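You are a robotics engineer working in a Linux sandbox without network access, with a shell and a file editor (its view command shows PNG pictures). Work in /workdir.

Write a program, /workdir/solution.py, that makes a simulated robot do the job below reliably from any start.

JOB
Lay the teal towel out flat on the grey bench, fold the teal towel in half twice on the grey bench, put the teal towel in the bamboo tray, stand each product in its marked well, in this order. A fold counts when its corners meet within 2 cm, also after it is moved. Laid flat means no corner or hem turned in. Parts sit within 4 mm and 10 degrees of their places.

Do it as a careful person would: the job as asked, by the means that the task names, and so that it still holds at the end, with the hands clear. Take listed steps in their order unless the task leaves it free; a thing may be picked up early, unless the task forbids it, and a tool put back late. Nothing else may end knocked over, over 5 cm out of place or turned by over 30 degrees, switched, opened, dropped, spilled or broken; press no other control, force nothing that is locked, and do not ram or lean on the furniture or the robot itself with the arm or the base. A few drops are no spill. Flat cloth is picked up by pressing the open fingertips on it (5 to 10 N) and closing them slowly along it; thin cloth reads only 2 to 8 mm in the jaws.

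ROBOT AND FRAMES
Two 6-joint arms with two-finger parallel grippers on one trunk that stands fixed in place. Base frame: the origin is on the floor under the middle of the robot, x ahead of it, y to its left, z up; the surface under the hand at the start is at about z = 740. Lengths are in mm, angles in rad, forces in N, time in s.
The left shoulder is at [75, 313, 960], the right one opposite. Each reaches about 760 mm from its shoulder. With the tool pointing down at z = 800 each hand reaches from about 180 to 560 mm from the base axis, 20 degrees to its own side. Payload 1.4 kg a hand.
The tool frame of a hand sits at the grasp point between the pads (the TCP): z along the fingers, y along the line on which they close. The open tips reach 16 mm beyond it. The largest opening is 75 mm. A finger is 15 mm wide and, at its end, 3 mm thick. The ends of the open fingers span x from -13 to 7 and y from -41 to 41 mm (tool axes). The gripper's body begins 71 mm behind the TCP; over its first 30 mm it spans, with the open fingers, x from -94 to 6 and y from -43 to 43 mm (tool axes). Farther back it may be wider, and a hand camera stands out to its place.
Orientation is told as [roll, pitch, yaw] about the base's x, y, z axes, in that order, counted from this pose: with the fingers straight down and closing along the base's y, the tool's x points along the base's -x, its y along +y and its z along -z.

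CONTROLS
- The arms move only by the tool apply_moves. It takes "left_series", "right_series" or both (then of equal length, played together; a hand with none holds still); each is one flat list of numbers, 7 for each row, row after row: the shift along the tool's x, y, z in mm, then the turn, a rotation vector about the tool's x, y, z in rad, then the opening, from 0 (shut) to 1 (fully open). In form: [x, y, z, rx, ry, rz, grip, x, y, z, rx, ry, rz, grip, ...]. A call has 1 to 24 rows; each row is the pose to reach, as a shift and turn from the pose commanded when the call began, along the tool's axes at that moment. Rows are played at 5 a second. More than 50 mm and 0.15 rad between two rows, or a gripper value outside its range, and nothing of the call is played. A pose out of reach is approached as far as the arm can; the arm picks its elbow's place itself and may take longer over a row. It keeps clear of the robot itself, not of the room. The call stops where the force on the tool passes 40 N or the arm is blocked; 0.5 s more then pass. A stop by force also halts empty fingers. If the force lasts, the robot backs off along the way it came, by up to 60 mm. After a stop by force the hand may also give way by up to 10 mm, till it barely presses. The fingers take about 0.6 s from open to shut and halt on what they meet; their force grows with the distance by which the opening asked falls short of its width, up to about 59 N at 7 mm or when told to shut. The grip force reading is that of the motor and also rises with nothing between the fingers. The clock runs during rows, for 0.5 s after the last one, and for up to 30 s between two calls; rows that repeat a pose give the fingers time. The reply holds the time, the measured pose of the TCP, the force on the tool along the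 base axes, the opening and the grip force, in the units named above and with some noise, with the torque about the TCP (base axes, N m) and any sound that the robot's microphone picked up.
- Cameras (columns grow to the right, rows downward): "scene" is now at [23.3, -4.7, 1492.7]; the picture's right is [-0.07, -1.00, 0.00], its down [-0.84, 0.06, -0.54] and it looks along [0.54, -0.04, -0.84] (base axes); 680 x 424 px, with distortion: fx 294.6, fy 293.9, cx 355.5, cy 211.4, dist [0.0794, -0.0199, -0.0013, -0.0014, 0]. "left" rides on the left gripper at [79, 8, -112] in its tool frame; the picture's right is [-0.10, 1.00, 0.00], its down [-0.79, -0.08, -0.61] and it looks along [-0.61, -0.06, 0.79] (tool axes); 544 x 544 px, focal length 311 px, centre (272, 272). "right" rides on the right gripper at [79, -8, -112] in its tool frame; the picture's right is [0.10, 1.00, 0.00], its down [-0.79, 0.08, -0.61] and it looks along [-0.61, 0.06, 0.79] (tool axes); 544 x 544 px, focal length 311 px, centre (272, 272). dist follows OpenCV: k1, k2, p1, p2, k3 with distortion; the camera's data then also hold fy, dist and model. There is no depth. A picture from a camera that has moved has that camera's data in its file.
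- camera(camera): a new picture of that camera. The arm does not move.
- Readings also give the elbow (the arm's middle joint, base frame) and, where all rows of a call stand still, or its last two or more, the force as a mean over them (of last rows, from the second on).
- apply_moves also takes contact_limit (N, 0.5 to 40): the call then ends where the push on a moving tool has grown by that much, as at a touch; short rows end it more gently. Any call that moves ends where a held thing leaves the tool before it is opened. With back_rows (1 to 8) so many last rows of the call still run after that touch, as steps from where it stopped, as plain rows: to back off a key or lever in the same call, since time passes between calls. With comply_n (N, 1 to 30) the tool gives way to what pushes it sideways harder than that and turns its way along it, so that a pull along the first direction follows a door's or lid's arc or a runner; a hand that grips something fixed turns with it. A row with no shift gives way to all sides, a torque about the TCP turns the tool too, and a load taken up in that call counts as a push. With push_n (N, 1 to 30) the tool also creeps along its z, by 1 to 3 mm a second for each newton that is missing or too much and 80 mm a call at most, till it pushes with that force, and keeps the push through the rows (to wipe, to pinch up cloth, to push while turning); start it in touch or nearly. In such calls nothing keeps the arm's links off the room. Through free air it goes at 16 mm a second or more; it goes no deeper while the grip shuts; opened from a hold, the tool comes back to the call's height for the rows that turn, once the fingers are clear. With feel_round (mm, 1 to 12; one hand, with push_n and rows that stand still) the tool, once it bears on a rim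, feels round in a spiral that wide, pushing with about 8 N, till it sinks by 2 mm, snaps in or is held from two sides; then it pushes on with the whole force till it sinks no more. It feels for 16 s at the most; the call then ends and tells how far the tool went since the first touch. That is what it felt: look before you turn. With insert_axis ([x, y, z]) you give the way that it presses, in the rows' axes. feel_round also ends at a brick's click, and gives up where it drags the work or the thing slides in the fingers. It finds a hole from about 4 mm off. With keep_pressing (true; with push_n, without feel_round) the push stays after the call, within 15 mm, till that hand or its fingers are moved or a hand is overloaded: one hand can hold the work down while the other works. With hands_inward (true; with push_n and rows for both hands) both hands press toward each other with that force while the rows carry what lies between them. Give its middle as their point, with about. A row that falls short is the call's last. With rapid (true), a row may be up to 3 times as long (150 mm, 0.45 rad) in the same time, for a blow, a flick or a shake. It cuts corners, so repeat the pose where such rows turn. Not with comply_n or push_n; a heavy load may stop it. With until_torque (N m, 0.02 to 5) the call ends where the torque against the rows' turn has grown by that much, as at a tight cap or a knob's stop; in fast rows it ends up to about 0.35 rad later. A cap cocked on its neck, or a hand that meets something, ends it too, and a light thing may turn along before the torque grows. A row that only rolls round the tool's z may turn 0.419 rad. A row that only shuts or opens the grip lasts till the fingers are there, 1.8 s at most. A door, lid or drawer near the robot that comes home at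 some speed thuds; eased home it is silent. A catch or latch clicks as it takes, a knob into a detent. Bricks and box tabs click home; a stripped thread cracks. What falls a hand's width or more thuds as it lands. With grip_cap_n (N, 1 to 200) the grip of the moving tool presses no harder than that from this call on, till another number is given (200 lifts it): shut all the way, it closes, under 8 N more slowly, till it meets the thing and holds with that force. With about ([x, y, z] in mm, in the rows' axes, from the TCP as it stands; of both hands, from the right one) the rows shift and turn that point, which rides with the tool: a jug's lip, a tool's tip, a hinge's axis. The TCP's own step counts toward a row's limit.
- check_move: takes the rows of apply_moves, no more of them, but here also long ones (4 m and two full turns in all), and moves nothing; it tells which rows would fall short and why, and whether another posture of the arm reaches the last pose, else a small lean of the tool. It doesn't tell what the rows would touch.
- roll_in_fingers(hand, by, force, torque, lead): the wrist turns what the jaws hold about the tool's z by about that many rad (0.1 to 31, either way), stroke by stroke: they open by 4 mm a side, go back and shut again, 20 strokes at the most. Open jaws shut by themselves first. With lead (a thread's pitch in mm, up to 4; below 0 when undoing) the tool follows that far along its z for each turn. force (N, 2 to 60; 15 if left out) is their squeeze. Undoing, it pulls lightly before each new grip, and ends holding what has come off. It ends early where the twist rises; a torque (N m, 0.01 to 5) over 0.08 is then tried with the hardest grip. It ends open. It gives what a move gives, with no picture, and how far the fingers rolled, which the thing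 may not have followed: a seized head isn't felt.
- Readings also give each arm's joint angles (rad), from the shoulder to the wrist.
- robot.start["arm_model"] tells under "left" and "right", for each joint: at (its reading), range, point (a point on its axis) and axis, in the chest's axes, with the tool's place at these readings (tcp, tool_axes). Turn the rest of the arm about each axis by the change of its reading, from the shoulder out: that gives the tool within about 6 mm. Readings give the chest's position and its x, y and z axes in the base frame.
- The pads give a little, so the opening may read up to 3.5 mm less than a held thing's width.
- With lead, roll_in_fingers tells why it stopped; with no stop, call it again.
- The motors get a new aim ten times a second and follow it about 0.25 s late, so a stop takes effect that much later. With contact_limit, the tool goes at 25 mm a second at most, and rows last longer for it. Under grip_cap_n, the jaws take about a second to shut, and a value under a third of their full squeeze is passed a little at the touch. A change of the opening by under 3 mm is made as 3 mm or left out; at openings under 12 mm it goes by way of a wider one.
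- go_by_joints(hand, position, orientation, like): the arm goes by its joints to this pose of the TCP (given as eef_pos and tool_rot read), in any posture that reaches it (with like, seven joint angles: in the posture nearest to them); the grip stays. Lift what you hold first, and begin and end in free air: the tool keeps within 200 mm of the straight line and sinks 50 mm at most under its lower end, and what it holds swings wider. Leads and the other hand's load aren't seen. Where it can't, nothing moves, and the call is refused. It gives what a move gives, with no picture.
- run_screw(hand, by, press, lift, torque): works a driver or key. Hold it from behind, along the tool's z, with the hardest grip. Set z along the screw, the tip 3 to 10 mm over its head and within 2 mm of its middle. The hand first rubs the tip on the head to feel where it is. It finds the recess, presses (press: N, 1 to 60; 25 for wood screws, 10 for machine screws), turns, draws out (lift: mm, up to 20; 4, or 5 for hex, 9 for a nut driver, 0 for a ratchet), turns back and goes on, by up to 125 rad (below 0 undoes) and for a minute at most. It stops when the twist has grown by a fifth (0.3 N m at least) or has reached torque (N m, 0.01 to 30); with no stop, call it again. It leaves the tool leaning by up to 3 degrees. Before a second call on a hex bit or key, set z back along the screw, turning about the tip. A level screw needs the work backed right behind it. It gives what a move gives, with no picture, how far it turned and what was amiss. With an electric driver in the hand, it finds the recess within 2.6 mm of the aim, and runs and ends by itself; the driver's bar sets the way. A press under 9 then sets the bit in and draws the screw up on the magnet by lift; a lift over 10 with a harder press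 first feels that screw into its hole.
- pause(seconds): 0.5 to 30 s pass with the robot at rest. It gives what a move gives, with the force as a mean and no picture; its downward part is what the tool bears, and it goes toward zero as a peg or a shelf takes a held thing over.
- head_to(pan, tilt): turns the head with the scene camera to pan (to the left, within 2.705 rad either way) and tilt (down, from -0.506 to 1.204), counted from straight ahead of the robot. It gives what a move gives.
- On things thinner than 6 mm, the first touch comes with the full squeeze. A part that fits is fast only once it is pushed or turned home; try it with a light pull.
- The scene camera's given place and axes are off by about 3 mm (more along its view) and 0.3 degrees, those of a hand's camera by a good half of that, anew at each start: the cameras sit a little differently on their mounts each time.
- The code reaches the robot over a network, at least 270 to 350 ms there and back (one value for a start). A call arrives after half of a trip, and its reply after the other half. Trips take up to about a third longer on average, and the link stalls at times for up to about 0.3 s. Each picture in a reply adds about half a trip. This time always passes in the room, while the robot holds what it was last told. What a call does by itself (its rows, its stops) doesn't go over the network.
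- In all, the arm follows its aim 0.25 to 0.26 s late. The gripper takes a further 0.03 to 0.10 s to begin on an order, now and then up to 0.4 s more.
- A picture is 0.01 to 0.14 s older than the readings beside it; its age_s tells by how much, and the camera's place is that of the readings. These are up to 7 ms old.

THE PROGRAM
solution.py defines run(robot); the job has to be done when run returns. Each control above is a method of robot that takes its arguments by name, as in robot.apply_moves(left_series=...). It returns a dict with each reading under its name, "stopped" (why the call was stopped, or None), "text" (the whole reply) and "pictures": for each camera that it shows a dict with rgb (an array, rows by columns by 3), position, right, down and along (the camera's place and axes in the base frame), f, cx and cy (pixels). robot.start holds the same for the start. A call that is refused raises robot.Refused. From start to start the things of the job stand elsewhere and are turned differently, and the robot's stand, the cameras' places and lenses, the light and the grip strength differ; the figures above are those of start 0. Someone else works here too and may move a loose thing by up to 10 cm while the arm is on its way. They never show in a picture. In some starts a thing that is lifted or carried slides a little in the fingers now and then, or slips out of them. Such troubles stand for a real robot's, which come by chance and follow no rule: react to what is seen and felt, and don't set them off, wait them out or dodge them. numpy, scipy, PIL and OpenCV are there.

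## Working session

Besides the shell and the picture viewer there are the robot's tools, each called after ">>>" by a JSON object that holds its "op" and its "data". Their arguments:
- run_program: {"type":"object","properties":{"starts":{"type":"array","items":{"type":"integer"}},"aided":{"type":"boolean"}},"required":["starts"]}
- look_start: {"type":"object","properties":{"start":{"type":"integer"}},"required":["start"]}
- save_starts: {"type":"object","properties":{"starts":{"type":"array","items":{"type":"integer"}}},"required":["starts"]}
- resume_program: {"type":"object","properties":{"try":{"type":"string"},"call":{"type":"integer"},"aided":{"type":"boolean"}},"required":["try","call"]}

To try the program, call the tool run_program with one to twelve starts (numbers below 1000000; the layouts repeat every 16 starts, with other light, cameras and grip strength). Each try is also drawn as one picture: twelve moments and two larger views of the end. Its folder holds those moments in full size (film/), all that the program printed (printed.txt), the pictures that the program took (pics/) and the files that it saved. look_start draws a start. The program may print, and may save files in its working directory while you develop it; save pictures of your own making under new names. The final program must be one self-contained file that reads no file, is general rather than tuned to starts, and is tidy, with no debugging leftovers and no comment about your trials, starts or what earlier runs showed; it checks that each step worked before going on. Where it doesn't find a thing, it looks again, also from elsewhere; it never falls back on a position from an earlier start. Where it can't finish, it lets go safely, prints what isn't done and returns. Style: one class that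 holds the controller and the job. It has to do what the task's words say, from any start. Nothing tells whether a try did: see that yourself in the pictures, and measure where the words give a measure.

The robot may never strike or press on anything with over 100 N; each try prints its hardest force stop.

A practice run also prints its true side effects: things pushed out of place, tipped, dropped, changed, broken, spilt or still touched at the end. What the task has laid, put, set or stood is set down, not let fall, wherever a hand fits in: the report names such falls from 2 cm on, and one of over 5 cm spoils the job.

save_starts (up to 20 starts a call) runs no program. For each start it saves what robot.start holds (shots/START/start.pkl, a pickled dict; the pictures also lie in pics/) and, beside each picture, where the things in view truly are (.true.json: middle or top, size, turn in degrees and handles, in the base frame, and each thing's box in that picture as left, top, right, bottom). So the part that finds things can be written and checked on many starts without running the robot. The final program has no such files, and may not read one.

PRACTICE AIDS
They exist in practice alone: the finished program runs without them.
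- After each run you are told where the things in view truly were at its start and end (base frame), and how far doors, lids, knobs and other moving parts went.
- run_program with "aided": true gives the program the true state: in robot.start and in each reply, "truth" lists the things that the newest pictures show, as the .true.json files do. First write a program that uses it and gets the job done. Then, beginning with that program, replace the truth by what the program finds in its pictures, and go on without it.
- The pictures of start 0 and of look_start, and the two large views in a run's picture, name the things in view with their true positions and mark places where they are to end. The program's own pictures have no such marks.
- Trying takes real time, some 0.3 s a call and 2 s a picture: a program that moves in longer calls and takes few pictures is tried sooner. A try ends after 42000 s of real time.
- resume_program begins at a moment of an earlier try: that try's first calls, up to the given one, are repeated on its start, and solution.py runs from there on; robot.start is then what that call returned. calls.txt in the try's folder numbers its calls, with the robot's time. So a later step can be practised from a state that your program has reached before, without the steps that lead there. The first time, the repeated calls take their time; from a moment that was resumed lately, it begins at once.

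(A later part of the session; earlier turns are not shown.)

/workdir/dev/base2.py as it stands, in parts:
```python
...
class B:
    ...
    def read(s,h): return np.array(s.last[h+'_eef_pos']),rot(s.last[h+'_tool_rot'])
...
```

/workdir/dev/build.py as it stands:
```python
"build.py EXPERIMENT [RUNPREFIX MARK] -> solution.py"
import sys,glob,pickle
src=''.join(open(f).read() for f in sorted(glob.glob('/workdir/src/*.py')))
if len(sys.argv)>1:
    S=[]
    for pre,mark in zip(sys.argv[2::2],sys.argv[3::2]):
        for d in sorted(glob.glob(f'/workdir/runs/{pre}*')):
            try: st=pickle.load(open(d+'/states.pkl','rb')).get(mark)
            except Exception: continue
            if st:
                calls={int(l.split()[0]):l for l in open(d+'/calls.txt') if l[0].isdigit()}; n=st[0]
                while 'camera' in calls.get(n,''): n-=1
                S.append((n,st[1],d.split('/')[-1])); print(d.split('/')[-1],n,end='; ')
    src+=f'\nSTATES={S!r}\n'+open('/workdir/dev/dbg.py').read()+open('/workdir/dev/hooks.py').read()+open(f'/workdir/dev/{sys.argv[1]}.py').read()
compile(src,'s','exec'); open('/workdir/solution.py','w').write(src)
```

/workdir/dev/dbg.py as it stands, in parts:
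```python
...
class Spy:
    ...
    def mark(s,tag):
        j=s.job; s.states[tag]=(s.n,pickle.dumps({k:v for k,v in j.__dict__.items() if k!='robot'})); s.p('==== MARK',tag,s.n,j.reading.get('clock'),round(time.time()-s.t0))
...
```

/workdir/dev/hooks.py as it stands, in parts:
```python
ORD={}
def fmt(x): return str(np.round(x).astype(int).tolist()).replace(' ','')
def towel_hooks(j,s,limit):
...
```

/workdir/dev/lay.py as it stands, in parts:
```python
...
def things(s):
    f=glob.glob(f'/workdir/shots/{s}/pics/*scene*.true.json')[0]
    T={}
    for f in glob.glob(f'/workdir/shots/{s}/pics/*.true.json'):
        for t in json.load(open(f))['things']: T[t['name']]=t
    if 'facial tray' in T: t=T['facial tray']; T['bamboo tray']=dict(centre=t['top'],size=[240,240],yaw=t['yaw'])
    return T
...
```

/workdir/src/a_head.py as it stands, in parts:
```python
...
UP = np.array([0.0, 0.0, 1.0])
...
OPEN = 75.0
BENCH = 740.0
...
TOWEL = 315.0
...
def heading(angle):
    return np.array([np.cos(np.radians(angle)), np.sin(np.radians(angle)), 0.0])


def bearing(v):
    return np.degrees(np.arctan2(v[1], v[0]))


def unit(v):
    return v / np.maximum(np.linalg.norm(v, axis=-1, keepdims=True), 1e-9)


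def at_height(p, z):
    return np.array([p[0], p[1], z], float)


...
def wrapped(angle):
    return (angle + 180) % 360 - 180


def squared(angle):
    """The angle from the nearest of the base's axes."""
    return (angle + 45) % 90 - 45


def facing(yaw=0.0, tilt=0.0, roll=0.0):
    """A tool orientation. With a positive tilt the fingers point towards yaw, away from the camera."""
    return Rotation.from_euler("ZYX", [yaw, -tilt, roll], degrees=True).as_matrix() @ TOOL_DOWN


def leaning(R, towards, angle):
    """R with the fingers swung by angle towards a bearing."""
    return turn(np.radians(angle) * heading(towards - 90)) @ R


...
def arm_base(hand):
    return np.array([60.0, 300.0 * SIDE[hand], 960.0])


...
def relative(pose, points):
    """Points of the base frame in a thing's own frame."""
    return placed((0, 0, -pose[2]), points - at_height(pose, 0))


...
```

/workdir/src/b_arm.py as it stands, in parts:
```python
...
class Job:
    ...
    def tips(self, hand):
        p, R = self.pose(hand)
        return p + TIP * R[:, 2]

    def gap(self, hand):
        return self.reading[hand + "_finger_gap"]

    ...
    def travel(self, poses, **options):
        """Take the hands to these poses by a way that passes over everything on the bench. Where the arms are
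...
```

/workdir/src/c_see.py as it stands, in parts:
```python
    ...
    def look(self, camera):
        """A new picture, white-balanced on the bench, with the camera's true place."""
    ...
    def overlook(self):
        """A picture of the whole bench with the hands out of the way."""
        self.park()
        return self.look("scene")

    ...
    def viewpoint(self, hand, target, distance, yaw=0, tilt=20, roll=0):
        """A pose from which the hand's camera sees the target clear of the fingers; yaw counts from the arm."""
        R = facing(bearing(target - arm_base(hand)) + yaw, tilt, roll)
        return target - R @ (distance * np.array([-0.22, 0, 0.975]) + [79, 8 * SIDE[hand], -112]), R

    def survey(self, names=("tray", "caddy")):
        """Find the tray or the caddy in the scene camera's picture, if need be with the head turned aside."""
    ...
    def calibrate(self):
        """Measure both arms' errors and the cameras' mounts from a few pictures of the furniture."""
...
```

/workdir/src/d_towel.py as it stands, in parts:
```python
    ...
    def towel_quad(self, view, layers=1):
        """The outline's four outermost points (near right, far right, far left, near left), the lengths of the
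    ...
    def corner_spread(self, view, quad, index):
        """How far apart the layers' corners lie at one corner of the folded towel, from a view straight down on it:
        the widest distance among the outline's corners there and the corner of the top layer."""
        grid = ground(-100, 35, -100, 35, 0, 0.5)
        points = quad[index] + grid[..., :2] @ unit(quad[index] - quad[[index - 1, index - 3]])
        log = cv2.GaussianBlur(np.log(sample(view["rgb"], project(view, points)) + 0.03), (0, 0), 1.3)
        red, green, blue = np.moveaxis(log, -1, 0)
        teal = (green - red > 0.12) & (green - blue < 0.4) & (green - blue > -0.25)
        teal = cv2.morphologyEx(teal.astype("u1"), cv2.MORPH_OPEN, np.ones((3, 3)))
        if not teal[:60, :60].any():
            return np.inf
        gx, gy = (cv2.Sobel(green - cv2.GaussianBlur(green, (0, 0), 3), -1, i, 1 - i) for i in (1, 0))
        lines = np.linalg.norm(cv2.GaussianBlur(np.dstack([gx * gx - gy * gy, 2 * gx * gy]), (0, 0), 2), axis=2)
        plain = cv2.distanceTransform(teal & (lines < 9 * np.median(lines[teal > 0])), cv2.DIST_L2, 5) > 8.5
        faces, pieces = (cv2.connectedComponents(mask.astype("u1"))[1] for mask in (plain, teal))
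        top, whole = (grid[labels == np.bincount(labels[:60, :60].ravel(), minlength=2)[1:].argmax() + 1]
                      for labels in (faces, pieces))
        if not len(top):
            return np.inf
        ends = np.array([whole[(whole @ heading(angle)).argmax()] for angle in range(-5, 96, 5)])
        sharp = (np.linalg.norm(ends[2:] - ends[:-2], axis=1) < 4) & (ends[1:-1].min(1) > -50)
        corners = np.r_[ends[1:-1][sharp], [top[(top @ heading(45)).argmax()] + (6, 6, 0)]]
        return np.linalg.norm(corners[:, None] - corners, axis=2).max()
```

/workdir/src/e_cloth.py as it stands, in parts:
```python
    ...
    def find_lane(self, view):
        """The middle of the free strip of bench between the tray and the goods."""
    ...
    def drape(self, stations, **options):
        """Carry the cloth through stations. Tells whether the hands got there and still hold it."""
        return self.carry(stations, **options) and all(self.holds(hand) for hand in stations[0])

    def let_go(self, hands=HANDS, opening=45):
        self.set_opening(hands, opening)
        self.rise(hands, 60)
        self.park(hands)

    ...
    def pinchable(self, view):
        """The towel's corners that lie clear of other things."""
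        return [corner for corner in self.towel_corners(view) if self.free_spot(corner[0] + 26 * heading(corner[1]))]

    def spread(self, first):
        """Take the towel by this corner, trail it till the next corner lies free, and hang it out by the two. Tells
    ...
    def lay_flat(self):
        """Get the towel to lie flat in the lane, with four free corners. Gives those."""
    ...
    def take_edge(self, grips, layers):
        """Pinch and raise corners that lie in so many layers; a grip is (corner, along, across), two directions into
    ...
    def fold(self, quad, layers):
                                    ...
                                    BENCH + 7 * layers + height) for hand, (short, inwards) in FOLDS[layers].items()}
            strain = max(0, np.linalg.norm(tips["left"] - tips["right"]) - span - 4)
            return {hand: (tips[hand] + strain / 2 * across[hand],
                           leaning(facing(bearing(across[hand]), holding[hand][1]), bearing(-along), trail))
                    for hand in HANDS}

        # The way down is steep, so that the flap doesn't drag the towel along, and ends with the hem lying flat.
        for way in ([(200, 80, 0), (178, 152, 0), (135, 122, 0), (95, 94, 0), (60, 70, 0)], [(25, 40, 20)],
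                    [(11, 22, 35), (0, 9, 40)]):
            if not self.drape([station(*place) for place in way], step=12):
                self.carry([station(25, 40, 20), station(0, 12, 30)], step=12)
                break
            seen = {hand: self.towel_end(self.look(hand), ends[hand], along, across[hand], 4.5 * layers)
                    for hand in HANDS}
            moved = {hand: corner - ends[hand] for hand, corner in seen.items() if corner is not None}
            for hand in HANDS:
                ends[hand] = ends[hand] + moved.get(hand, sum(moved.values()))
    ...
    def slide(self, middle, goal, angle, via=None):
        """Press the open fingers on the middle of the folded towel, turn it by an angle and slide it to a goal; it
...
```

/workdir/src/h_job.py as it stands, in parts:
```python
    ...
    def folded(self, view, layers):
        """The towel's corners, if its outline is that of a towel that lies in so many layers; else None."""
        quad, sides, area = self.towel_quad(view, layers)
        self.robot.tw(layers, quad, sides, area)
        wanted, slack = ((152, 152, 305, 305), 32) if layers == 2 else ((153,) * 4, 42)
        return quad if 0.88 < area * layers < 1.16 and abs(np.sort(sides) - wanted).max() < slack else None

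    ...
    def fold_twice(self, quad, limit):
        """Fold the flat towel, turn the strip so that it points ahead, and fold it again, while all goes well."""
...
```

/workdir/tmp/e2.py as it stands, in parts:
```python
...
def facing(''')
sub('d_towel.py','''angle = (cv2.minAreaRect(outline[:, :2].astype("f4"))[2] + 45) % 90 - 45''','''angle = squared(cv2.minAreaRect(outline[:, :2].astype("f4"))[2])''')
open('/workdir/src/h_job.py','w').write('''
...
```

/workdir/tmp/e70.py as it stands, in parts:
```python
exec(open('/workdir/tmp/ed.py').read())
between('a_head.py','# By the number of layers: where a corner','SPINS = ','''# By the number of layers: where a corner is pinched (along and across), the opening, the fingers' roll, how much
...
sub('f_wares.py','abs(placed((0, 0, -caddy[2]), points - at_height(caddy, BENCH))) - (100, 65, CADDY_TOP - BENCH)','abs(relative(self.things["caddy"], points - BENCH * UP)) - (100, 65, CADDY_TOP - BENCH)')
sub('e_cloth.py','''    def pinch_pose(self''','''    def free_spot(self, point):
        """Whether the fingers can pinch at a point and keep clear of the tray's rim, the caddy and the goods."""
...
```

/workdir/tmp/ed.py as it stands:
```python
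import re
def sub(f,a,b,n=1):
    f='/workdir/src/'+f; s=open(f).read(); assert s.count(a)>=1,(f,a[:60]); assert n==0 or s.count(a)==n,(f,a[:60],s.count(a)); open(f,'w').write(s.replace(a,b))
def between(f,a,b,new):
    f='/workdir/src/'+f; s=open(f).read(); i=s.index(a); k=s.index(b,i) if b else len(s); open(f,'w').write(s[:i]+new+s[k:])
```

```bash
cd /workdir && cp -r src src_bak_71 && python3 - <<'E'
exec(open('/workdir/tmp/ed.py').read())
sub('d_towel.py','if not teal[:60, :60].any():','if not teal[60:130, 60:130].any():')
sub('d_towel.py','np.bincount(labels[:60, :60].ravel(), minlength=2)','np.bincount(labels[60:130, 60:130].ravel(), minlength=2)')
sub('e_cloth.py','[(11, 22, 35), (0, 9, 40)]):','[(11, 22, 35), (0, 9 if layers == 1 else 4, 40)]):')
E
cat > dev/x23.py <<'E'
def offs(s,q):
    c=np.array(s.truth['teal towel']['own_corners']); A,B,C,D=c[ORD['o']]
    F=np.array([unit(q[3]-q[0]),unit(q[0]-q[1])]).T
    return np.array([B-A,C-A,D-A])@F,np.linalg.norm(c[:,None,:2]-c[:,:2],axis=-1).max()
def stack(j,loose):
    q=j.towel_quad(j.overlook(),4)[0]
    return np.roll(q,2-(q@heading(loose)).argmax(),0)
def off2(s,q):
    # q: loose corner index 2, crease 0-1
    c=np.array(s.truth['teal towel']['own_corners']); A,B,C,D=c[ORD['o']]
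    F=np.array([unit(q[3]+q[2]-q[1]-q[0]),unit(q[1]+q[2]-q[0]-q[3])]).T
    return np.array([B-A,C-A,D-A])@F,np.linalg.norm(c[:,None,:2]-c[:,:2],axis=-1).max()
def relay(j,s,q,goal,floor,lean,shift=0):
    along,across=unit(q[3]-q[0]),unit(q[1]-q[0])
    h=j.take_edge({'right':(q[0],along,across)},4)
    g=0
    if h:
        g=j.gap('right'); yaw=goal[2]; G=at_height(j.tips('right'),0); a=heading(yaw+90)
        m=at_height(goal,0)+(h['right'][0]-TOWEL/4)*heading(yaw)+shift*a
        R0=facing(bearing(across))
        way=[(G+b*along+z*UP,leaning(R0,bearing(along),l)) for b,z,l in ((5,800,25),(35,860,12),(75,918,0))]
        way+=[(m+b*a+(floor+z)*UP,leaning(facing(yaw),yaw+90,l)) for b,z,l in ((135,170,0),(125,155,0),(70,135,lean/2),(0,85,lean),(-66,25,lean))]
        j.drape([{'right':w} for w in way[:4]],step=18); j.look('scene')
        j.drape([{'right':w} for w in way[4:]],step=12); j.look('scene')
    j.let_go(['right'],55); return g
def main(j,s):
    towel_hooks(j,s,300)
    j.calibrate(); j.lane=j.find_lane(j.survey(['tray'])); s.mark('cal')
    v=j.overlook(); j.spread(sorted(j.pinchable(v),key=lambda c:abs(wrapped(c[1]-10))/12-c[2])[0])
    if j.towel_quad(j.overlook())[2]<.7: return
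    j.fold_twice(j.lay_flat(),40)
    q=j.folded(j.overlook(),4)
    if q is None: return
    o,d=offs(s,q); print('f2',fmt(o),int(d),end='|'); s.mark('f2')
    if d>50: return
    x,y,yaw=j.things['tray']; yaw=squared(yaw); loose=135
    k=int(j.things['caddy'][0]*100)%3; L=[15,-5,-25]; L=L[k:]+L[:k]; name=None
    goal=np.array([np.clip(x-(j.lane-y)*np.tan(np.radians(yaw)),340,400),j.lane-10,BENCH+17])
    for lean in L[:2]+['tray','in',None]:
        q=stack(j,loose)
        if name is not None:
            o2,d=off2(s,q); print(name,g,fmt(o2-o),int(d),*([fmt(relative(j.things['tray']*[1,1,0]+[0,0,yaw],q.mean(0))[:2])] if isinstance(name,str) else [fmt((q.mean(0)-goal)[:2])]),end='|'); o=o2; s.mark('r%d'%s.n)
            if isinstance(name,str): print('m%.0f'%j.corner_spread((j.travel({'right':j.viewpoint('right',at_height(q[2],BENCH+22),180,-bearing(q[2]-arm_base('right')),-10)},opening=OPEN),j.look('right'))[1],q*(1,1,0)+(BENCH+22)*UP,2),end='|')
            if d>60 or lean is None: break
        if lean!='in':
            loose=45+0.5*yaw; angle=wrapped(loose-45-bearing(q[1]+q[2]-q[0]-q[3]))
            if abs(angle)>25 or np.linalg.norm((q.mean(0)-goal)[:2])>50:
                j.slide(at_height(q.mean(0),BENCH+17),goal,angle); q=stack(j,loose); o,d=off2(s,q)
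        name=lean
        if isinstance(lean,str): g=relay(j,s,q,(x,y,yaw),745,L[2] if lean=='tray' else -10,12); name+=str(L[2] if lean=='tray' else -10); loose=45+yaw
        else: g=relay(j,s,q,(*goal[:2],0.5*yaw),740,lean)
E
python3 dev/build.py x23 && echo ok
```

```text
ok
```

```bash
cd /workdir && sed -i 's/F=np.array(\[unit(q\[3\]-q\[0\]),unit(q\[0\]-q\[1\])\]).T/F=np.array([unit(q[0]-q[1]),unit(q[3]-q[0])]).T/' dev/x23.py && python3 dev/build.py x23 && grep -n "unit(q\[0\]-q\[1\]),unit" solution.py | head -2
```

```text
1867:    F=np.array([unit(q[0]-q[1]),unit(q[3]-q[0])]).T
```

>>> {"op": "run_program", "data": {"starts": [160,161,162,163,164,166,167,168,170,171,172,173], "aided": true}}

```text
start 160: the program ran to its end; ended at 382 s after 165 calls; force stops 0; side effects: none; picture: runs/071_start160/film.png
truly, at the start (base frame, mm): teal towel middle [404.0, 1.0, 758.0], its own corners [[280.0, -23.0, 743.0], [403.0, -98.0, 743.0], [526.0, -28.0, 743.0], [370.0, 110.0, 743.0]], 35% lying open; grey bench top [600.0, -55.0, 740.0], turned -90.0 degrees; facial tray top [399.0, -414.0, 745.0], turned -112.0 degrees; facial caddy middle [657.0, 210.0, 750.0], turned 38.0 degrees; small cleanser bottle middle [473.0, 266.0, 792.0], turned -85.0 degrees; small toner bottle middle [478.0, 198.0, 788.0], turned -85.0 degrees; small serum bottle middle [467.0, 334.0, 781.0], turned -85.0 degrees; small mask jar middle [410.0, 193.0, 769.0], turned -85.0 degrees; small cream jar middle [399.0, 328.0, 768.0], turned -85.0 degrees; small eye gel vial middle [405.0, 261.0, 776.0], turned -85.0 degrees; bamboo tray middle [399.0, -414.0, 751.0], turned -112.0 degrees; goods board middle [439.0, 263.0, 744.0], turned -85.0 degrees
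truly, at the end (base frame, mm): teal towel middle [403.0, -413.0, 759.0], its own corners [[508.0, -402.0, 751.0], [494.0, -357.0, 748.0], [491.0, -352.0, 752.0], [474.0, -345.0, 762.0]], 29% lying open; grey bench top [600.0, -55.0, 740.0], turned -90.0 degrees; facial tray top [399.0, -414.0, 745.0], turned -112.0 degrees; facial caddy middle [657.0, 210.0, 750.0], turned 38.0 degrees; small cleanser bottle middle [473.0, 266.0, 792.0], turned -85.0 degrees; small toner bottle middle [478.0, 198.0, 788.0], turned -85.0 degrees; small serum bottle middle [467.0, 334.0, 781.0], turned -85.0 degrees; small mask jar middle [410.0, 193.0, 769.0], turned -85.0 degrees; small cream jar middle [399.0, 328.0, 768.0], turned -85.0 degrees; small eye gel vial middle [405.0, 261.0, 776.0], turned -85.0 degrees; bamboo tray middle [399.0, -414.0, 751.0], turned -112.0 degrees; goods board middle [439.0, 263.0, 744.0], turned -85.0 degrees
R19/5n1+L17/4 93  98 f1 [[7,-3],[-13,8]] m17 m4|f2 [[7,1],[4,5],[-4,-2]] 11|15 7.8 [[8,-3],[18,-11],[-2,-3]] 29 [-2,1]|-5 8.6 [[7,-9],[4,-8],[11,-8]] 28 [-7,-4]|tray-25 7.4 [[9,-11],[7,-8],[10,-7]] 38 [12,3]|minf|in-10 8.2 [[9,-3],[13,-11],[36,-31]] 66 [-1,2]|minf|

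start 161: the program ran to its end; ended at 312 s after 98 calls; force stops 0; side effects: none; picture: runs/071_start161/film.png
truly, at the start (base frame, mm): teal towel middle [404.0, 1.0, 758.0], its own corners [[280.0, -23.0, 743.0], [403.0, -98.0, 743.0], [526.0, -28.0, 743.0], [370.0, 110.0, 743.0]], 35% lying open; grey bench top [600.0, -55.0, 740.0], turned -90.0 degrees; facial tray top [405.0, -368.0, 745.0], turned -71.0 degrees; facial caddy middle [634.0, 233.0, 750.0], turned 106.0 degrees; small cleanser bottle middle [462.0, 247.0, 792.0], turned -90.0 degrees; small toner bottle middle [463.0, 179.0, 788.0], turned -90.0 degrees; small serum bottle middle [461.0, 315.0, 781.0], turned -90.0 degrees; small mask jar middle [395.0, 178.0, 769.0], turned -90.0 degrees; small cream jar middle [393.0, 314.0, 768.0], turned -90.0 degrees; small eye gel vial middle [394.0, 246.0, 776.0], turned -90.0 degrees; goods board middle [428.0, 247.0, 744.0], turned -90.0 degrees; bamboo tray middle [405.0, -368.0, 751.0], turned -71.0 degrees
truly, at the end (base frame, mm): teal towel middle [386.0, -57.0, 747.0], its own corners [[249.0, 87.0, 743.0], [220.0, -153.0, 746.0], [378.0, -165.0, 743.0], [565.0, 70.0, 744.0]], 74% lying open; grey bench top [600.0, -55.0, 740.0], turned -90.0 degrees; facial tray top [405.0, -368.0, 745.0], turned -71.0 degrees; facial caddy middle [634.0, 233.0, 750.0], turned 106.0 degrees; small cleanser bottle middle [462.0, 247.0, 792.0], turned -90.0 degrees; small toner bottle middle [463.0, 179.0, 788.0], turned -90.0 degrees; small serum bottle middle [461.0, 315.0, 781.0], turned -90.0 degrees; small mask jar middle [395.0, 178.0, 769.0], turned -90.0 degrees; small cream jar middle [393.0, 314.0, 768.0], turned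 -90.0 degrees; small eye gel vial middle [394.0, 246.0, 776.0], turned -90.0 degrees; bamboo tray middle [405.0, -368.0, 751.0], turned -71.0 degrees; goods board middle [428.0, 247.0, 744.0], turned -90.0 degrees
R17/5n1+L17/4 75 R29/5n1........+L22/3 74 R14/75 74 EXC RuntimeError('long')

start 162: the program ran to its end; ended at 166 s after 75 calls; force stops 0; side effects: none; picture: runs/071_start162/film.png
truly, at the start (base frame, mm): teal towel middle [404.0, 1.0, 758.0], its own corners [[280.0, -23.0, 743.0], [403.0, -98.0, 743.0], [526.0, -28.0, 743.0], [370.0, 110.0, 743.0]], 35% lying open; grey bench top [600.0, -55.0, 740.0], turned -90.0 degrees; facial tray top [350.0, -352.0, 745.0], turned -75.0 degrees; facial caddy middle [654.0, 155.0, 750.0], turned 75.0 degrees; small cleanser bottle middle [466.0, 233.0, 792.0], turned -92.0 degrees; small toner bottle middle [464.0, 165.0, 788.0], turned -92.0 degrees; small serum bottle middle [467.0, 301.0, 781.0], turned -92.0 degrees; small mask jar middle [396.0, 167.0, 769.0], turned -92.0 degrees; small cream jar middle [399.0, 303.0, 768.0], turned -92.0 degrees; small eye gel vial middle [398.0, 235.0, 776.0], turned -92.0 degrees; goods board middle [432.0, 234.0, 744.0], turned -92.0 degrees; bamboo tray middle [350.0, -352.0, 751.0], turned -75.0 degrees
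truly, at the end (base frame, mm): teal towel middle [364.0, -72.0, 748.0], its own corners [[223.0, -18.0, 749.0], [220.0, -22.0, 762.0], [468.0, 37.0, 753.0], [473.0, 40.0, 745.0]], 47% lying open; grey bench top [600.0, -55.0, 740.0], turned -90.0 degrees; facial tray top [350.0, -352.0, 745.0], turned -75.0 degrees; facial caddy middle [654.0, 155.0, 750.0], turned 75.0 degrees; small cleanser bottle middle [466.0, 233.0, 792.0], turned -92.0 degrees; small toner bottle middle [464.0, 165.0, 788.0], turned -92.0 degrees; small serum bottle middle [467.0, 301.0, 781.0], turned -92.0 degrees; small mask jar middle [396.0, 167.0, 769.0], turned -92.0 degrees; small cream jar middle [399.0, 303.0, 768.0], turned -92.0 degrees; small eye gel vial middle [398.0, 235.0, 776.0], turned -92.0 degrees; bamboo tray middle [350.0, -352.0, 751.0], turned -75.0 degrees; goods board middle [432.0, 234.0, 744.0], turned -92.0 degrees
R20/4n1+L25/4 93  98 f1 [[5,-2],[-8,2]] m6 m2|

start 163: the program ran to its end; ended at 347 s after 149 calls; force stops 0; side effects: none; picture: runs/071_start163/film.png
truly, at the start (base frame, mm): teal towel middle [404.0, 1.0, 758.0], its own corners [[280.0, -23.0, 743.0], [403.0, -98.0, 743.0], [526.0, -28.0, 743.0], [370.0, 110.0, 743.0]], 35% lying open; grey bench top [600.0, -55.0, 740.0], turned -90.0 degrees; facial tray top [434.0, -433.0, 745.0], turned -121.0 degrees; facial caddy middle [640.0, 126.0, 750.0], turned -130.0 degrees; small cleanser bottle middle [474.0, 276.0, 792.0], turned -84.0 degrees; small toner bottle middle [482.0, 208.0, 788.0], turned -84.0 degrees; small serum bottle middle [467.0, 344.0, 781.0], turned -84.0 degrees; small mask jar middle [414.0, 201.0, 769.0], turned -84.0 degrees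; small cream jar middle [399.0, 336.0, 768.0], turned -84.0 degrees; small eye gel vial middle [407.0, 268.0, 776.0], turned -84.0 degrees; goods board middle [441.0, 272.0, 744.0], turned -84.0 degrees
truly, at the end (base frame, mm): teal towel middle [443.0, -428.0, 757.0], its own corners [[539.0, -446.0, 748.0], [527.0, -378.0, 748.0], [540.0, -372.0, 754.0], [541.0, -387.0, 753.0]], 31% lying open; grey bench top [600.0, -55.0, 740.0], turned -90.0 degrees; facial tray top [434.0, -433.0, 745.0], turned -121.0 degrees; facial caddy middle [641.0, 127.0, 750.0], turned -130.0 degrees; small cleanser bottle middle [474.0, 276.0, 792.0], turned -84.0 degrees; small toner bottle middle [482.0, 208.0, 788.0], turned -84.0 degrees; small serum bottle middle [467.0, 344.0, 781.0], turned -84.0 degrees; small mask jar middle [414.0, 201.0, 769.0], turned -84.0 degrees; small cream jar middle [399.0, 336.0, 768.0], turned -84.0 degrees; small eye gel vial middle [407.0, 268.0, 776.0], turned -84.0 degrees; bamboo tray middle [434.0, -433.0, 751.0], turned -121.0 degrees; goods board middle [441.0, 272.0, 744.0], turned -84.0 degrees
R16/5n1+L31/5 85  97 f1 [[-3,-3],[-12,-3]] m10 m6|f2 [[-3,-2],[12,2],[-6,6]] 19|-25 9.4 [[22,-13],[19,-11],[11,-5]] 32 [12,-3]|15 7.6 [[17,-10],[11,-6],[26,-9]] 43 [8,-10]|tray-5 8.1 [[26,-19],[29,-20],[29,-19]] 74 [8,13]|minf|

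start 164: the program ran to its end; ended at 415 s after 178 calls; force stops 0; side effects: none; picture: runs/071_start164/film.png
truly, at the start (base frame, mm): teal towel middle [404.0, 1.0, 758.0], its own corners [[280.0, -23.0, 743.0], [403.0, -98.0, 743.0], [526.0, -28.0, 743.0], [370.0, 110.0, 743.0]], 35% lying open; grey bench top [600.0, -55.0, 740.0], turned -90.0 degrees; facial tray top [365.0, -434.0, 745.0], turned -77.0 degrees; facial caddy middle [647.0, 181.0, 750.0], turned 169.0 degrees; small cleanser bottle middle [468.0, 219.0, 792.0], turned -97.0 degrees; small toner bottle middle [460.0, 152.0, 788.0], turned -97.0 degrees; small serum bottle middle [477.0, 287.0, 781.0], turned -97.0 degrees; small mask jar middle [392.0, 160.0, 769.0], turned -97.0 degrees; small cream jar middle [409.0, 295.0, 768.0], turned -97.0 degrees; small eye gel vial middle [401.0, 228.0, 776.0], turned -97.0 degrees; goods board middle [435.0, 223.0, 744.0], turned -97.0 degrees; bamboo tray middle [365.0, -434.0, 751.0], turned -77.0 degrees
truly, at the end (base frame, mm): teal towel middle [360.0, -436.0, 758.0], its own corners [[446.0, -363.0, 748.0], [402.0, -339.0, 748.0], [395.0, -336.0, 752.0], [394.0, -353.0, 764.0]], 29% lying open; grey bench top [600.0, -55.0, 740.0], turned -90.0 degrees; facial tray top [365.0, -434.0, 745.0], turned -77.0 degrees; facial caddy middle [647.0, 181.0, 750.0], turned 169.0 degrees; small cleanser bottle middle [468.0, 219.0, 792.0], turned -97.0 degrees; small toner bottle middle [460.0, 152.0, 788.0], turned -97.0 degrees; small serum bottle middle [477.0, 287.0, 781.0], turned -97.0 degrees; small mask jar middle [392.0, 160.0, 769.0], turned -97.0 degrees; small cream jar middle [409.0, 295.0, 768.0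], turned -97.0 degrees; small eye gel vial middle [401.0, 228.0, 776.0], turned -97.0 degrees; bamboo tray middle [365.0, -434.0, 751.0], turned -77.0 degrees; goods board middle [435.0, 223.0, 744.0], turned -97.0 degrees
R16/4n1+L27/4 75  98 f1 [[8,-2],[-12,5]] m15 m4|f2 [[9,-1],[9,-6],[-6,-8]] 16|-5 7.4 [[1,-2],[9,-2],[-5,7]] 31 [-3,-3]|-25 7.7 [[23,-16],[24,-15],[34,-17]] 45 [0,-9]|tray15 7.4 [[3,-7],[1,-8],[15,-25]] 54 [-2,0]|m54|in-10 9.4 [[2,-11],[1,-12],[-7,-6]] 57 [-14,0]|m58|

start 166: the program ran to its end; ended at 341 s after 154 calls; force stops 0; side effects: none; picture: runs/071_start166/film.png
truly, at the start (base frame, mm): teal towel middle [404.0, 1.0, 758.0], its own corners [[280.0, -23.0, 743.0], [403.0, -98.0, 743.0], [526.0, -28.0, 743.0], [370.0, 110.0, 743.0]], 35% lying open; grey bench top [600.0, -55.0, 740.0], turned -90.0 degrees; facial tray top [407.0, -380.0, 745.0], turned -73.0 degrees; facial caddy middle [656.0, 152.0, 750.0], turned 155.0 degrees; small cleanser bottle middle [472.0, 240.0, 792.0], turned -99.0 degrees; small toner bottle middle [461.0, 173.0, 788.0], turned -99.0 degrees; small serum bottle middle [482.0, 307.0, 781.0], turned -99.0 degrees; small mask jar middle [394.0, 183.0, 769.0], turned -99.0 degrees; small cream jar middle [415.0, 318.0, 768.0], turned -99.0 degrees; small eye gel vial middle [405.0, 250.0, 776.0], turned -99.0 degrees; goods board middle [438.0, 245.0, 744.0], turned -99.0 degrees; bamboo tray middle [407.0, -380.0, 751.0], turned -73.0 degrees
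truly, at the end (base frame, mm): teal towel middle [335.0, -80.0, 753.0], its own corners [[424.0, -19.0, 746.0], [360.0, 21.0, 743.0], [352.0, 32.0, 743.0], [373.0, 8.0, 751.0]], 31% lying open; grey bench top [600.0, -55.0, 740.0], turned -90.0 degrees; facial tray top [407.0, -380.0, 745.0], turned -73.0 degrees; facial caddy middle [656.0, 152.0, 750.0], turned 155.0 degrees; small cleanser bottle middle [473.0, 241.0, 792.0], turned -98.0 degrees; small toner bottle middle [464.0, 173.0, 788.0], turned -98.0 degrees; small serum bottle middle [483.0, 308.0, 781.0], turned -98.0 degrees; small mask jar middle [396.0, 183.0, 769.0], turned -98.0 degrees; small cream jar middle [415.0, 317.0, 768.0], turned -98.0 degrees; small eye gel vial middle [406.0, 250.0, 776.0], turned -98.0 degrees; bamboo tray middle [407.0, -380.0, 751.0], turned -73.0 degrees; goods board middle [440.0, 245.0, 744.0], turned -98.0 degrees
R17/4n1+L18/3 84  100 f1 [[7,-9],[-19,11]] m23 m15|f2 [[9,-2],[11,-5],[4,-16]] 17|-25 8.2 [[29,-18],[36,-19],[20,-9]] 52 [0,-16]|15 6.5 [[24,-25],[29,-26],[22,-13]] 88 [-15,-16]|

start 167: the program ran to its end; ended at 165 s after 69 calls; force stops 0; side effects: none; picture: runs/071_start167/film.png
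truly, at the start (base frame, mm): teal towel middle [404.0, 1.0, 758.0], its own corners [[280.0, -23.0, 743.0], [403.0, -98.0, 743.0], [526.0, -28.0, 743.0], [370.0, 110.0, 743.0]], 35% lying open; grey bench top [600.0, -55.0, 740.0], turned -90.0 degrees; facial tray top [343.0, -437.0, 745.0], turned -107.0 degrees; facial caddy middle [676.0, 226.0, 750.0], turned -130.0 degrees; small cleanser bottle middle [477.0, 212.0, 792.0], turned -97.0 degrees; small toner bottle middle [470.0, 144.0, 788.0], turned -97.0 degrees; small serum bottle middle [494.0, 355.0, 773.0], turned -131.0 degrees; small mask jar middle [402.0, 152.0, 769.0], turned -97.0 degrees; small cream jar middle [418.0, 287.0, 768.0], turned -97.0 degrees; small eye gel vial middle [410.0, 219.0, 776.0], turned -97.0 degrees; goods board middle [444.0, 216.0, 744.0], turned -97.0 degrees
truly, at the end (base frame, mm): teal towel middle [345.0, -71.0, 747.0], its own corners [[272.0, -224.0, 749.0], [327.0, -231.0, 761.0], [309.0, 67.0, 777.0], [255.0, 85.0, 745.0]], 52% lying open; grey bench top [600.0, -55.0, 740.0], turned -90.0 degrees; facial tray top [343.0, -437.0, 745.0], turned -107.0 degrees; facial caddy middle [676.0, 226.0, 750.0], turned -130.0 degrees; small cleanser bottle middle [477.0, 212.0, 792.0], turned -97.0 degrees; small toner bottle middle [470.0, 144.0, 788.0], turned -97.0 degrees; small serum bottle middle [494.0, 355.0, 773.0], turned -131.0 degrees; small mask jar middle [402.0, 152.0, 769.0], turned -97.0 degrees; small cream jar middle [418.0, 287.0, 768.0], turned -97.0 degrees; small eye gel vial middle [410.0, 219.0, 776.0], turned -97.0 degrees; bamboo tray middle [343.0, -437.0, 751.0], turned -107.0 degrees; goods board middle [444.0, 216.0, 744.0],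 turned -97.0 degrees
R19/5n1+L27/5 92  97 f1 [[10,-55],[-21,-53]] m42

start 168: the program ran to its end; ended at 309 s after 120 calls; force stops 0; side effects: none; picture: runs/071_start168/film.png
truly, at the start (base frame, mm): teal towel middle [404.0, 1.0, 758.0], its own corners [[280.0, -23.0, 743.0], [403.0, -98.0, 743.0], [526.0, -28.0, 743.0], [370.0, 110.0, 743.0]], 35% lying open; grey bench top [600.0, -55.0, 740.0], turned -90.0 degrees; facial tray top [355.0, -404.0, 745.0], turned -66.0 degrees; facial caddy middle [671.0, 267.0, 750.0], turned -168.0 degrees; small cleanser bottle middle [465.0, 250.0, 792.0], turned -95.0 degrees; small toner bottle middle [459.0, 182.0, 788.0], turned -95.0 degrees; small serum bottle middle [471.0, 318.0, 781.0], turned -95.0 degrees; small mask jar middle [391.0, 188.0, 769.0], turned -95.0 degrees; small cream jar middle [403.0, 324.0, 768.0], turned -95.0 degrees; small eye gel vial middle [397.0, 256.0, 776.0], turned -95.0 degrees; goods board middle [431.0, 253.0, 744.0], turned -95.0 degrees; bamboo tray middle [355.0, -404.0, 751.0], turned -66.0 degrees
truly, at the end (base frame, mm): teal towel middle [401.0, -63.0, 743.0], its own corners [[247.0, -225.0, 743.0], [559.0, -211.0, 743.0], [550.0, 95.0, 746.0], [247.0, 92.0, 745.0]], 99% lying open; grey bench top [600.0, -55.0, 740.0], turned -90.0 degrees; facial tray top [355.0, -404.0, 745.0], turned -66.0 degrees; facial caddy middle [671.0, 267.0, 750.0], turned -168.0 degrees; small cleanser bottle middle [465.0, 250.0, 792.0], turned -95.0 degrees; small toner bottle middle [459.0, 182.0, 788.0], turned -95.0 degrees; small serum bottle middle [471.0, 318.0, 781.0], turned -95.0 degrees; small mask jar middle [391.0, 188.0, 769.0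], turned -95.0 degrees; small cream jar middle [403.0, 324.0, 768.0], turned -95.0 degrees; small eye gel vial middle [397.0, 256.0, 776.0], turned -95.0 degrees; bamboo tray middle [355.0, -404.0, 751.0], turned -66.0 degrees; goods board middle [431.0, 253.0, 744.0], turned -95.0 degrees
R14/4n1+L18/4 82  90  92  90  93  94  89  92  94  97 EXC RuntimeError('long')

start 170: the program ran to its end; ended at 188 s after 75 calls; force stops 0; side effects: none; picture: runs/071_start170/film.png
truly, at the start (base frame, mm): teal towel middle [404.0, 1.0, 758.0], its own corners [[280.0, -23.0, 743.0], [403.0, -98.0, 743.0], [526.0, -28.0, 743.0], [370.0, 110.0, 743.0]], 35% lying open; grey bench top [600.0, -55.0, 740.0], turned -90.0 degrees; facial tray top [419.0, -454.0, 745.0], turned -70.0 degrees; facial caddy middle [663.0, 121.0, 750.0], turned -77.0 degrees; small cleanser bottle middle [473.0, 244.0, 792.0], turned -85.0 degrees; small toner bottle middle [478.0, 176.0, 788.0], turned -85.0 degrees; small serum bottle middle [452.0, 385.0, 752.0], turned -176.0 degrees; small mask jar middle [410.0, 171.0, 769.0], turned -85.0 degrees; small cream jar middle [399.0, 306.0, 768.0], turned -85.0 degrees; small eye gel vial middle [405.0, 238.0, 776.0], turned -85.0 degrees; goods board middle [439.0, 241.0, 744.0], turned -85.0 degrees
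truly, at the end (base frame, mm): teal towel middle [362.0, -117.0, 749.0], its own corners [[211.0, -58.0, 747.0], [205.0, -109.0, 759.0], [504.0, -102.0, 756.0], [498.0, -20.0, 745.0]], 44% lying open; grey bench top [600.0, -55.0, 740.0], turned -90.0 degrees; facial tray top [419.0, -454.0, 745.0], turned -70.0 degrees; facial caddy middle [663.0, 121.0, 750.0], turned -77.0 degrees; small cleanser bottle middle [473.0, 244.0, 792.0], turned -85.0 degrees; small toner bottle middle [478.0, 176.0, 788.0], turned -85.0 degrees; small serum bottle middle [452.0, 385.0, 752.0], turned -176.0 degrees; small mask jar middle [410.0, 171.0, 769.0], turned -85.0 degrees; small cream jar middle [399.0, 306.0, 768.0], turned -85.0 degrees; small eye gel vial middle [405.0, 238.0, 776.0], turned -85.0 degrees; bamboo tray middle [419.0, -454.0, 751.0], turned -70.0 degrees; goods board middle [439.0, 241.0, 744.0], turned -85.0 degrees
R22/4n1+L19/4 86  96 f1 [[10,-50],[-2,-79]] m40 m32|

start 171: the program ran to its end; ended at 433 s after 193 calls; force stops 0; side effects: none; picture: runs/071_start171/film.png
truly, at the start (base frame, mm): teal towel middle [404.0, 1.0, 758.0], its own corners [[280.0, -23.0, 743.0], [403.0, -98.0, 743.0], [526.0, -28.0, 743.0], [370.0, 110.0, 743.0]], 35% lying open; grey bench top [600.0, -55.0, 740.0], turned -90.0 degrees; facial tray top [324.0, -349.0, 745.0], turned -85.0 degrees; facial caddy middle [637.0, 149.0, 750.0], turned 8.0 degrees; small cleanser bottle middle [469.0, 241.0, 792.0], turned -84.0 degrees; small toner bottle middle [476.0, 174.0, 788.0], turned -84.0 degrees; small serum bottle middle [453.0, 383.0, 752.0], turned -172.0 degrees; small mask jar middle [408.0, 167.0, 769.0], turned -84.0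 degrees; small cream jar middle [394.0, 302.0, 768.0], turned -84.0 degrees; small eye gel vial middle [401.0, 234.0, 776.0], turned -84.0 degrees; bamboo tray middle [324.0, -349.0, 751.0], turned -85.0 degrees; goods board middle [435.0, 238.0, 744.0], turned -84.0 degrees
truly, at the end (base frame, mm): teal towel middle [323.0, -340.0, 758.0], its own corners [[405.0, -280.0, 750.0], [355.0, -244.0, 748.0], [359.0, -235.0, 751.0], [380.0, -257.0, 758.0]], 29% lying open; grey bench top [600.0, -55.0, 740.0], turned -90.0 degrees; facial tray top [322.0, -343.0, 745.0], turned -85.0 degrees; facial caddy middle [637.0, 149.0, 750.0], turned 8.0 degrees; small cleanser bottle middle [469.0, 241.0, 792.0], turned -84.0 degrees; small toner bottle middle [476.0, 174.0, 788.0], turned -84.0 degrees; small serum bottle middle [453.0, 383.0, 752.0], turned -172.0 degrees; small mask jar middle [408.0, 167.0, 769.0], turned -84.0 degrees; small cream jar middle [394.0, 302.0, 768.0], turned -84.0 degrees; small eye gel vial middle [401.0, 234.0, 776.0], turned -84.0 degrees; bamboo tray middle [322.0, -343.0, 751.0], turned -85.0 degrees; goods board middle [435.0, 238.0, 744.0], turned -84.0 degrees
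R21/4n1+L30/4 84  94  94  91  98 f1 [[6,0],[-10,8]] m14 m2|f2 [[8,1],[10,-5],[-2,-6]] 12|15 7.8 [[2,-1],[8,5],[-11,12]] 34 [-5,-9]|-5 8.7 [[3,-4],[1,1],[3,4]] 32 [0,-8]|tray-25 7.7 [[29,-18],[26,-20],[23,-10]] 48 [2,-2]|m41|in-10 7.1 [[5,-18],[10,-16],[18,-20]] 64 [-7,11]|m32|

start 172: the program ran to its end; ended at 385 s after 172 calls; force stops 0; side effects: none; picture: runs/071_start172/film.png
truly, at the start (base frame, mm): teal towel middle [404.0, -49.0, 758.0], its own corners [[280.0, -73.0, 743.0], [403.0, -148.0, 743.0], [526.0, -78.0, 743.0], [370.0, 60.0, 743.0]], 35% lying open; grey bench top [600.0, -105.0, 740.0], turned -90.0 degrees; facial tray top [449.0, -420.0, 745.0], turned -120.0 degrees; facial caddy middle [647.0, 179.0, 750.0], turned 140.0 degrees; small cleanser bottle middle [469.0, 192.0, 792.0], turned -101.0 degrees; small toner bottle middle [456.0, 125.0, 788.0], turned -101.0 degrees; small serum bottle middle [482.0, 259.0, 781.0], turned -101.0 degrees; small mask jar middle [389.0, 138.0, 769.0], turned -101.0 degrees; small cream jar middle [415.0, 271.0, 768.0], turned -101.0 degrees; small eye gel vial middle [402.0, 204.0, 776.0], turned -101.0 degrees; goods board middle [436.0, 198.0, 744.0], turned -101.0 degrees
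truly, at the end (base frame, mm): teal towel middle [459.0, -412.0, 758.0], its own corners [[565.0, -419.0, 750.0], [548.0, -354.0, 748.0], [550.0, -348.0, 752.0], [552.0, -409.0, 756.0]], 30% lying open; grey bench top [600.0, -105.0, 740.0], turned -90.0 degrees; facial tray top [450.0, -419.0, 745.0], turned -120.0 degrees; facial caddy middle [647.0, 179.0, 750.0], turned 140.0 degrees; small cleanser bottle middle [469.0, 192.0, 792.0], turned -101.0 degrees; small toner bottle middle [456.0, 125.0, 788.0], turned -101.0 degrees; small serum bottle middle [482.0, 259.0, 781.0], turned -101.0 degrees; small mask jar middle [389.0, 138.0, 769.0], turned -101.0 degrees; small cream jar middle [415.0, 271.0, 768.0], turned -101.0 degrees; small eye gel vial middle [402.0, 204.0, 776.0], turned -101.0 degrees; bamboo tray middle [450.0, -419.0, 751.0], turned -120.0 degrees; goods board middle [436.0, 198.0, 744.0], turned -101.0 degrees
R21/4n1+L21/5 86  95  96 f1 [[7,10],[-15,2]] m19 m4|f2 [[7,10],[8,-2],[-4,0]] 14|15 7.6 [[13,-12],[25,-5],[4,4]] 35 [-9,-18]|-5 7.9 [[10,-16],[4,-12],[-3,-7]] 44 [-2,-4]|tray-25 6.8 [[11,-8],[6,-5],[0,2]] 50 [13,14]|minf|in-10 6.8 [[15,-20],[18,-23],[9,-15]] 72 [1,13]|minf|

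start 173: the program ran to its end; ended at 389 s after 172 calls; force stops 0; side effects: none; picture: runs/071_start173/film.png
truly, at the start (base frame, mm): teal towel middle [404.0, 101.0, 758.0], its own corners [[280.0, 77.0, 743.0], [403.0, 2.0, 743.0], [526.0, 72.0, 743.0], [370.0, 210.0, 743.0]], 35% lying open; grey bench top [600.0, 45.0, 740.0], turned -90.0 degrees; facial tray top [360.0, -261.0, 745.0], turned -110.0 degrees; facial caddy middle [668.0, 263.0, 750.0], turned 71.0 degrees; small cleanser bottle middle [466.0, 339.0, 792.0], turned -94.0 degrees; small toner bottle middle [461.0, 271.0, 788.0], turned -94.0 degrees; small serum bottle middle [471.0, 407.0, 781.0], turned -94.0 degrees; small mask jar middle [393.0, 276.0, 769.0], turned -94.0 degrees; small cream jar middle [373.0, 459.0, 764.0], turned 179.0 degrees; small eye gel vial middle [398.0, 344.0, 776.0], turned -94.0 degrees; bamboo tray middle [360.0, -261.0, 751.0], turned -110.0 degrees; goods board middle [432.0, 341.0, 744.0], turned -94.0 degrees
truly, at the end (base frame, mm): teal towel middle [368.0, -249.0, 758.0], its own corners [[465.0, -224.0, 750.0], [452.0, -188.0, 748.0], [456.0, -181.0, 751.0], [442.0, -185.0, 764.0]], 27% lying open; grey bench top [600.0, 45.0, 740.0], turned -90.0 degrees; facial tray top [363.0, -245.0, 745.0], turned -109.0 degrees; facial caddy middle [668.0, 263.0, 750.0], turned 71.0 degrees; small cleanser bottle middle [466.0, 339.0, 792.0], turned -94.0 degrees; small toner bottle middle [461.0, 271.0, 788.0], turned -94.0 degrees; small serum bottle middle [471.0, 407.0, 781.0], turned -94.0 degrees; small mask jar middle [393.0, 276.0, 769.0], turned -94.0 degrees; small cream jar middle [373.0, 459.0, 764.0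], turned 179.0 degrees; small eye gel vial middle [398.0, 344.0, 776.0], turned -94.0 degrees; bamboo tray middle [363.0, -245.0, 751.0], turned -109.0 degrees; goods board middle [432.0, 341.0, 744.0], turned -94.0 degrees
R17/4n1+L20/6 95  98 f1 [[6,4],[-11,11]] m15 m4|f2 [[5,4],[9,4],[-36,-1]] 46|-25 7.8 [[4,-3],[8,0],[23,0]] 33 [5,-1]|15 8.1 [[8,-12],[5,-8],[13,-3]] 26 [2,0]|tray-5 7.8 [[5,-4],[8,-3],[5,-3]] 30 [6,4]|minf|in-10 8.4 [[9,-8],[11,-12],[31,-32]] 45 [3,13]|m46|
```

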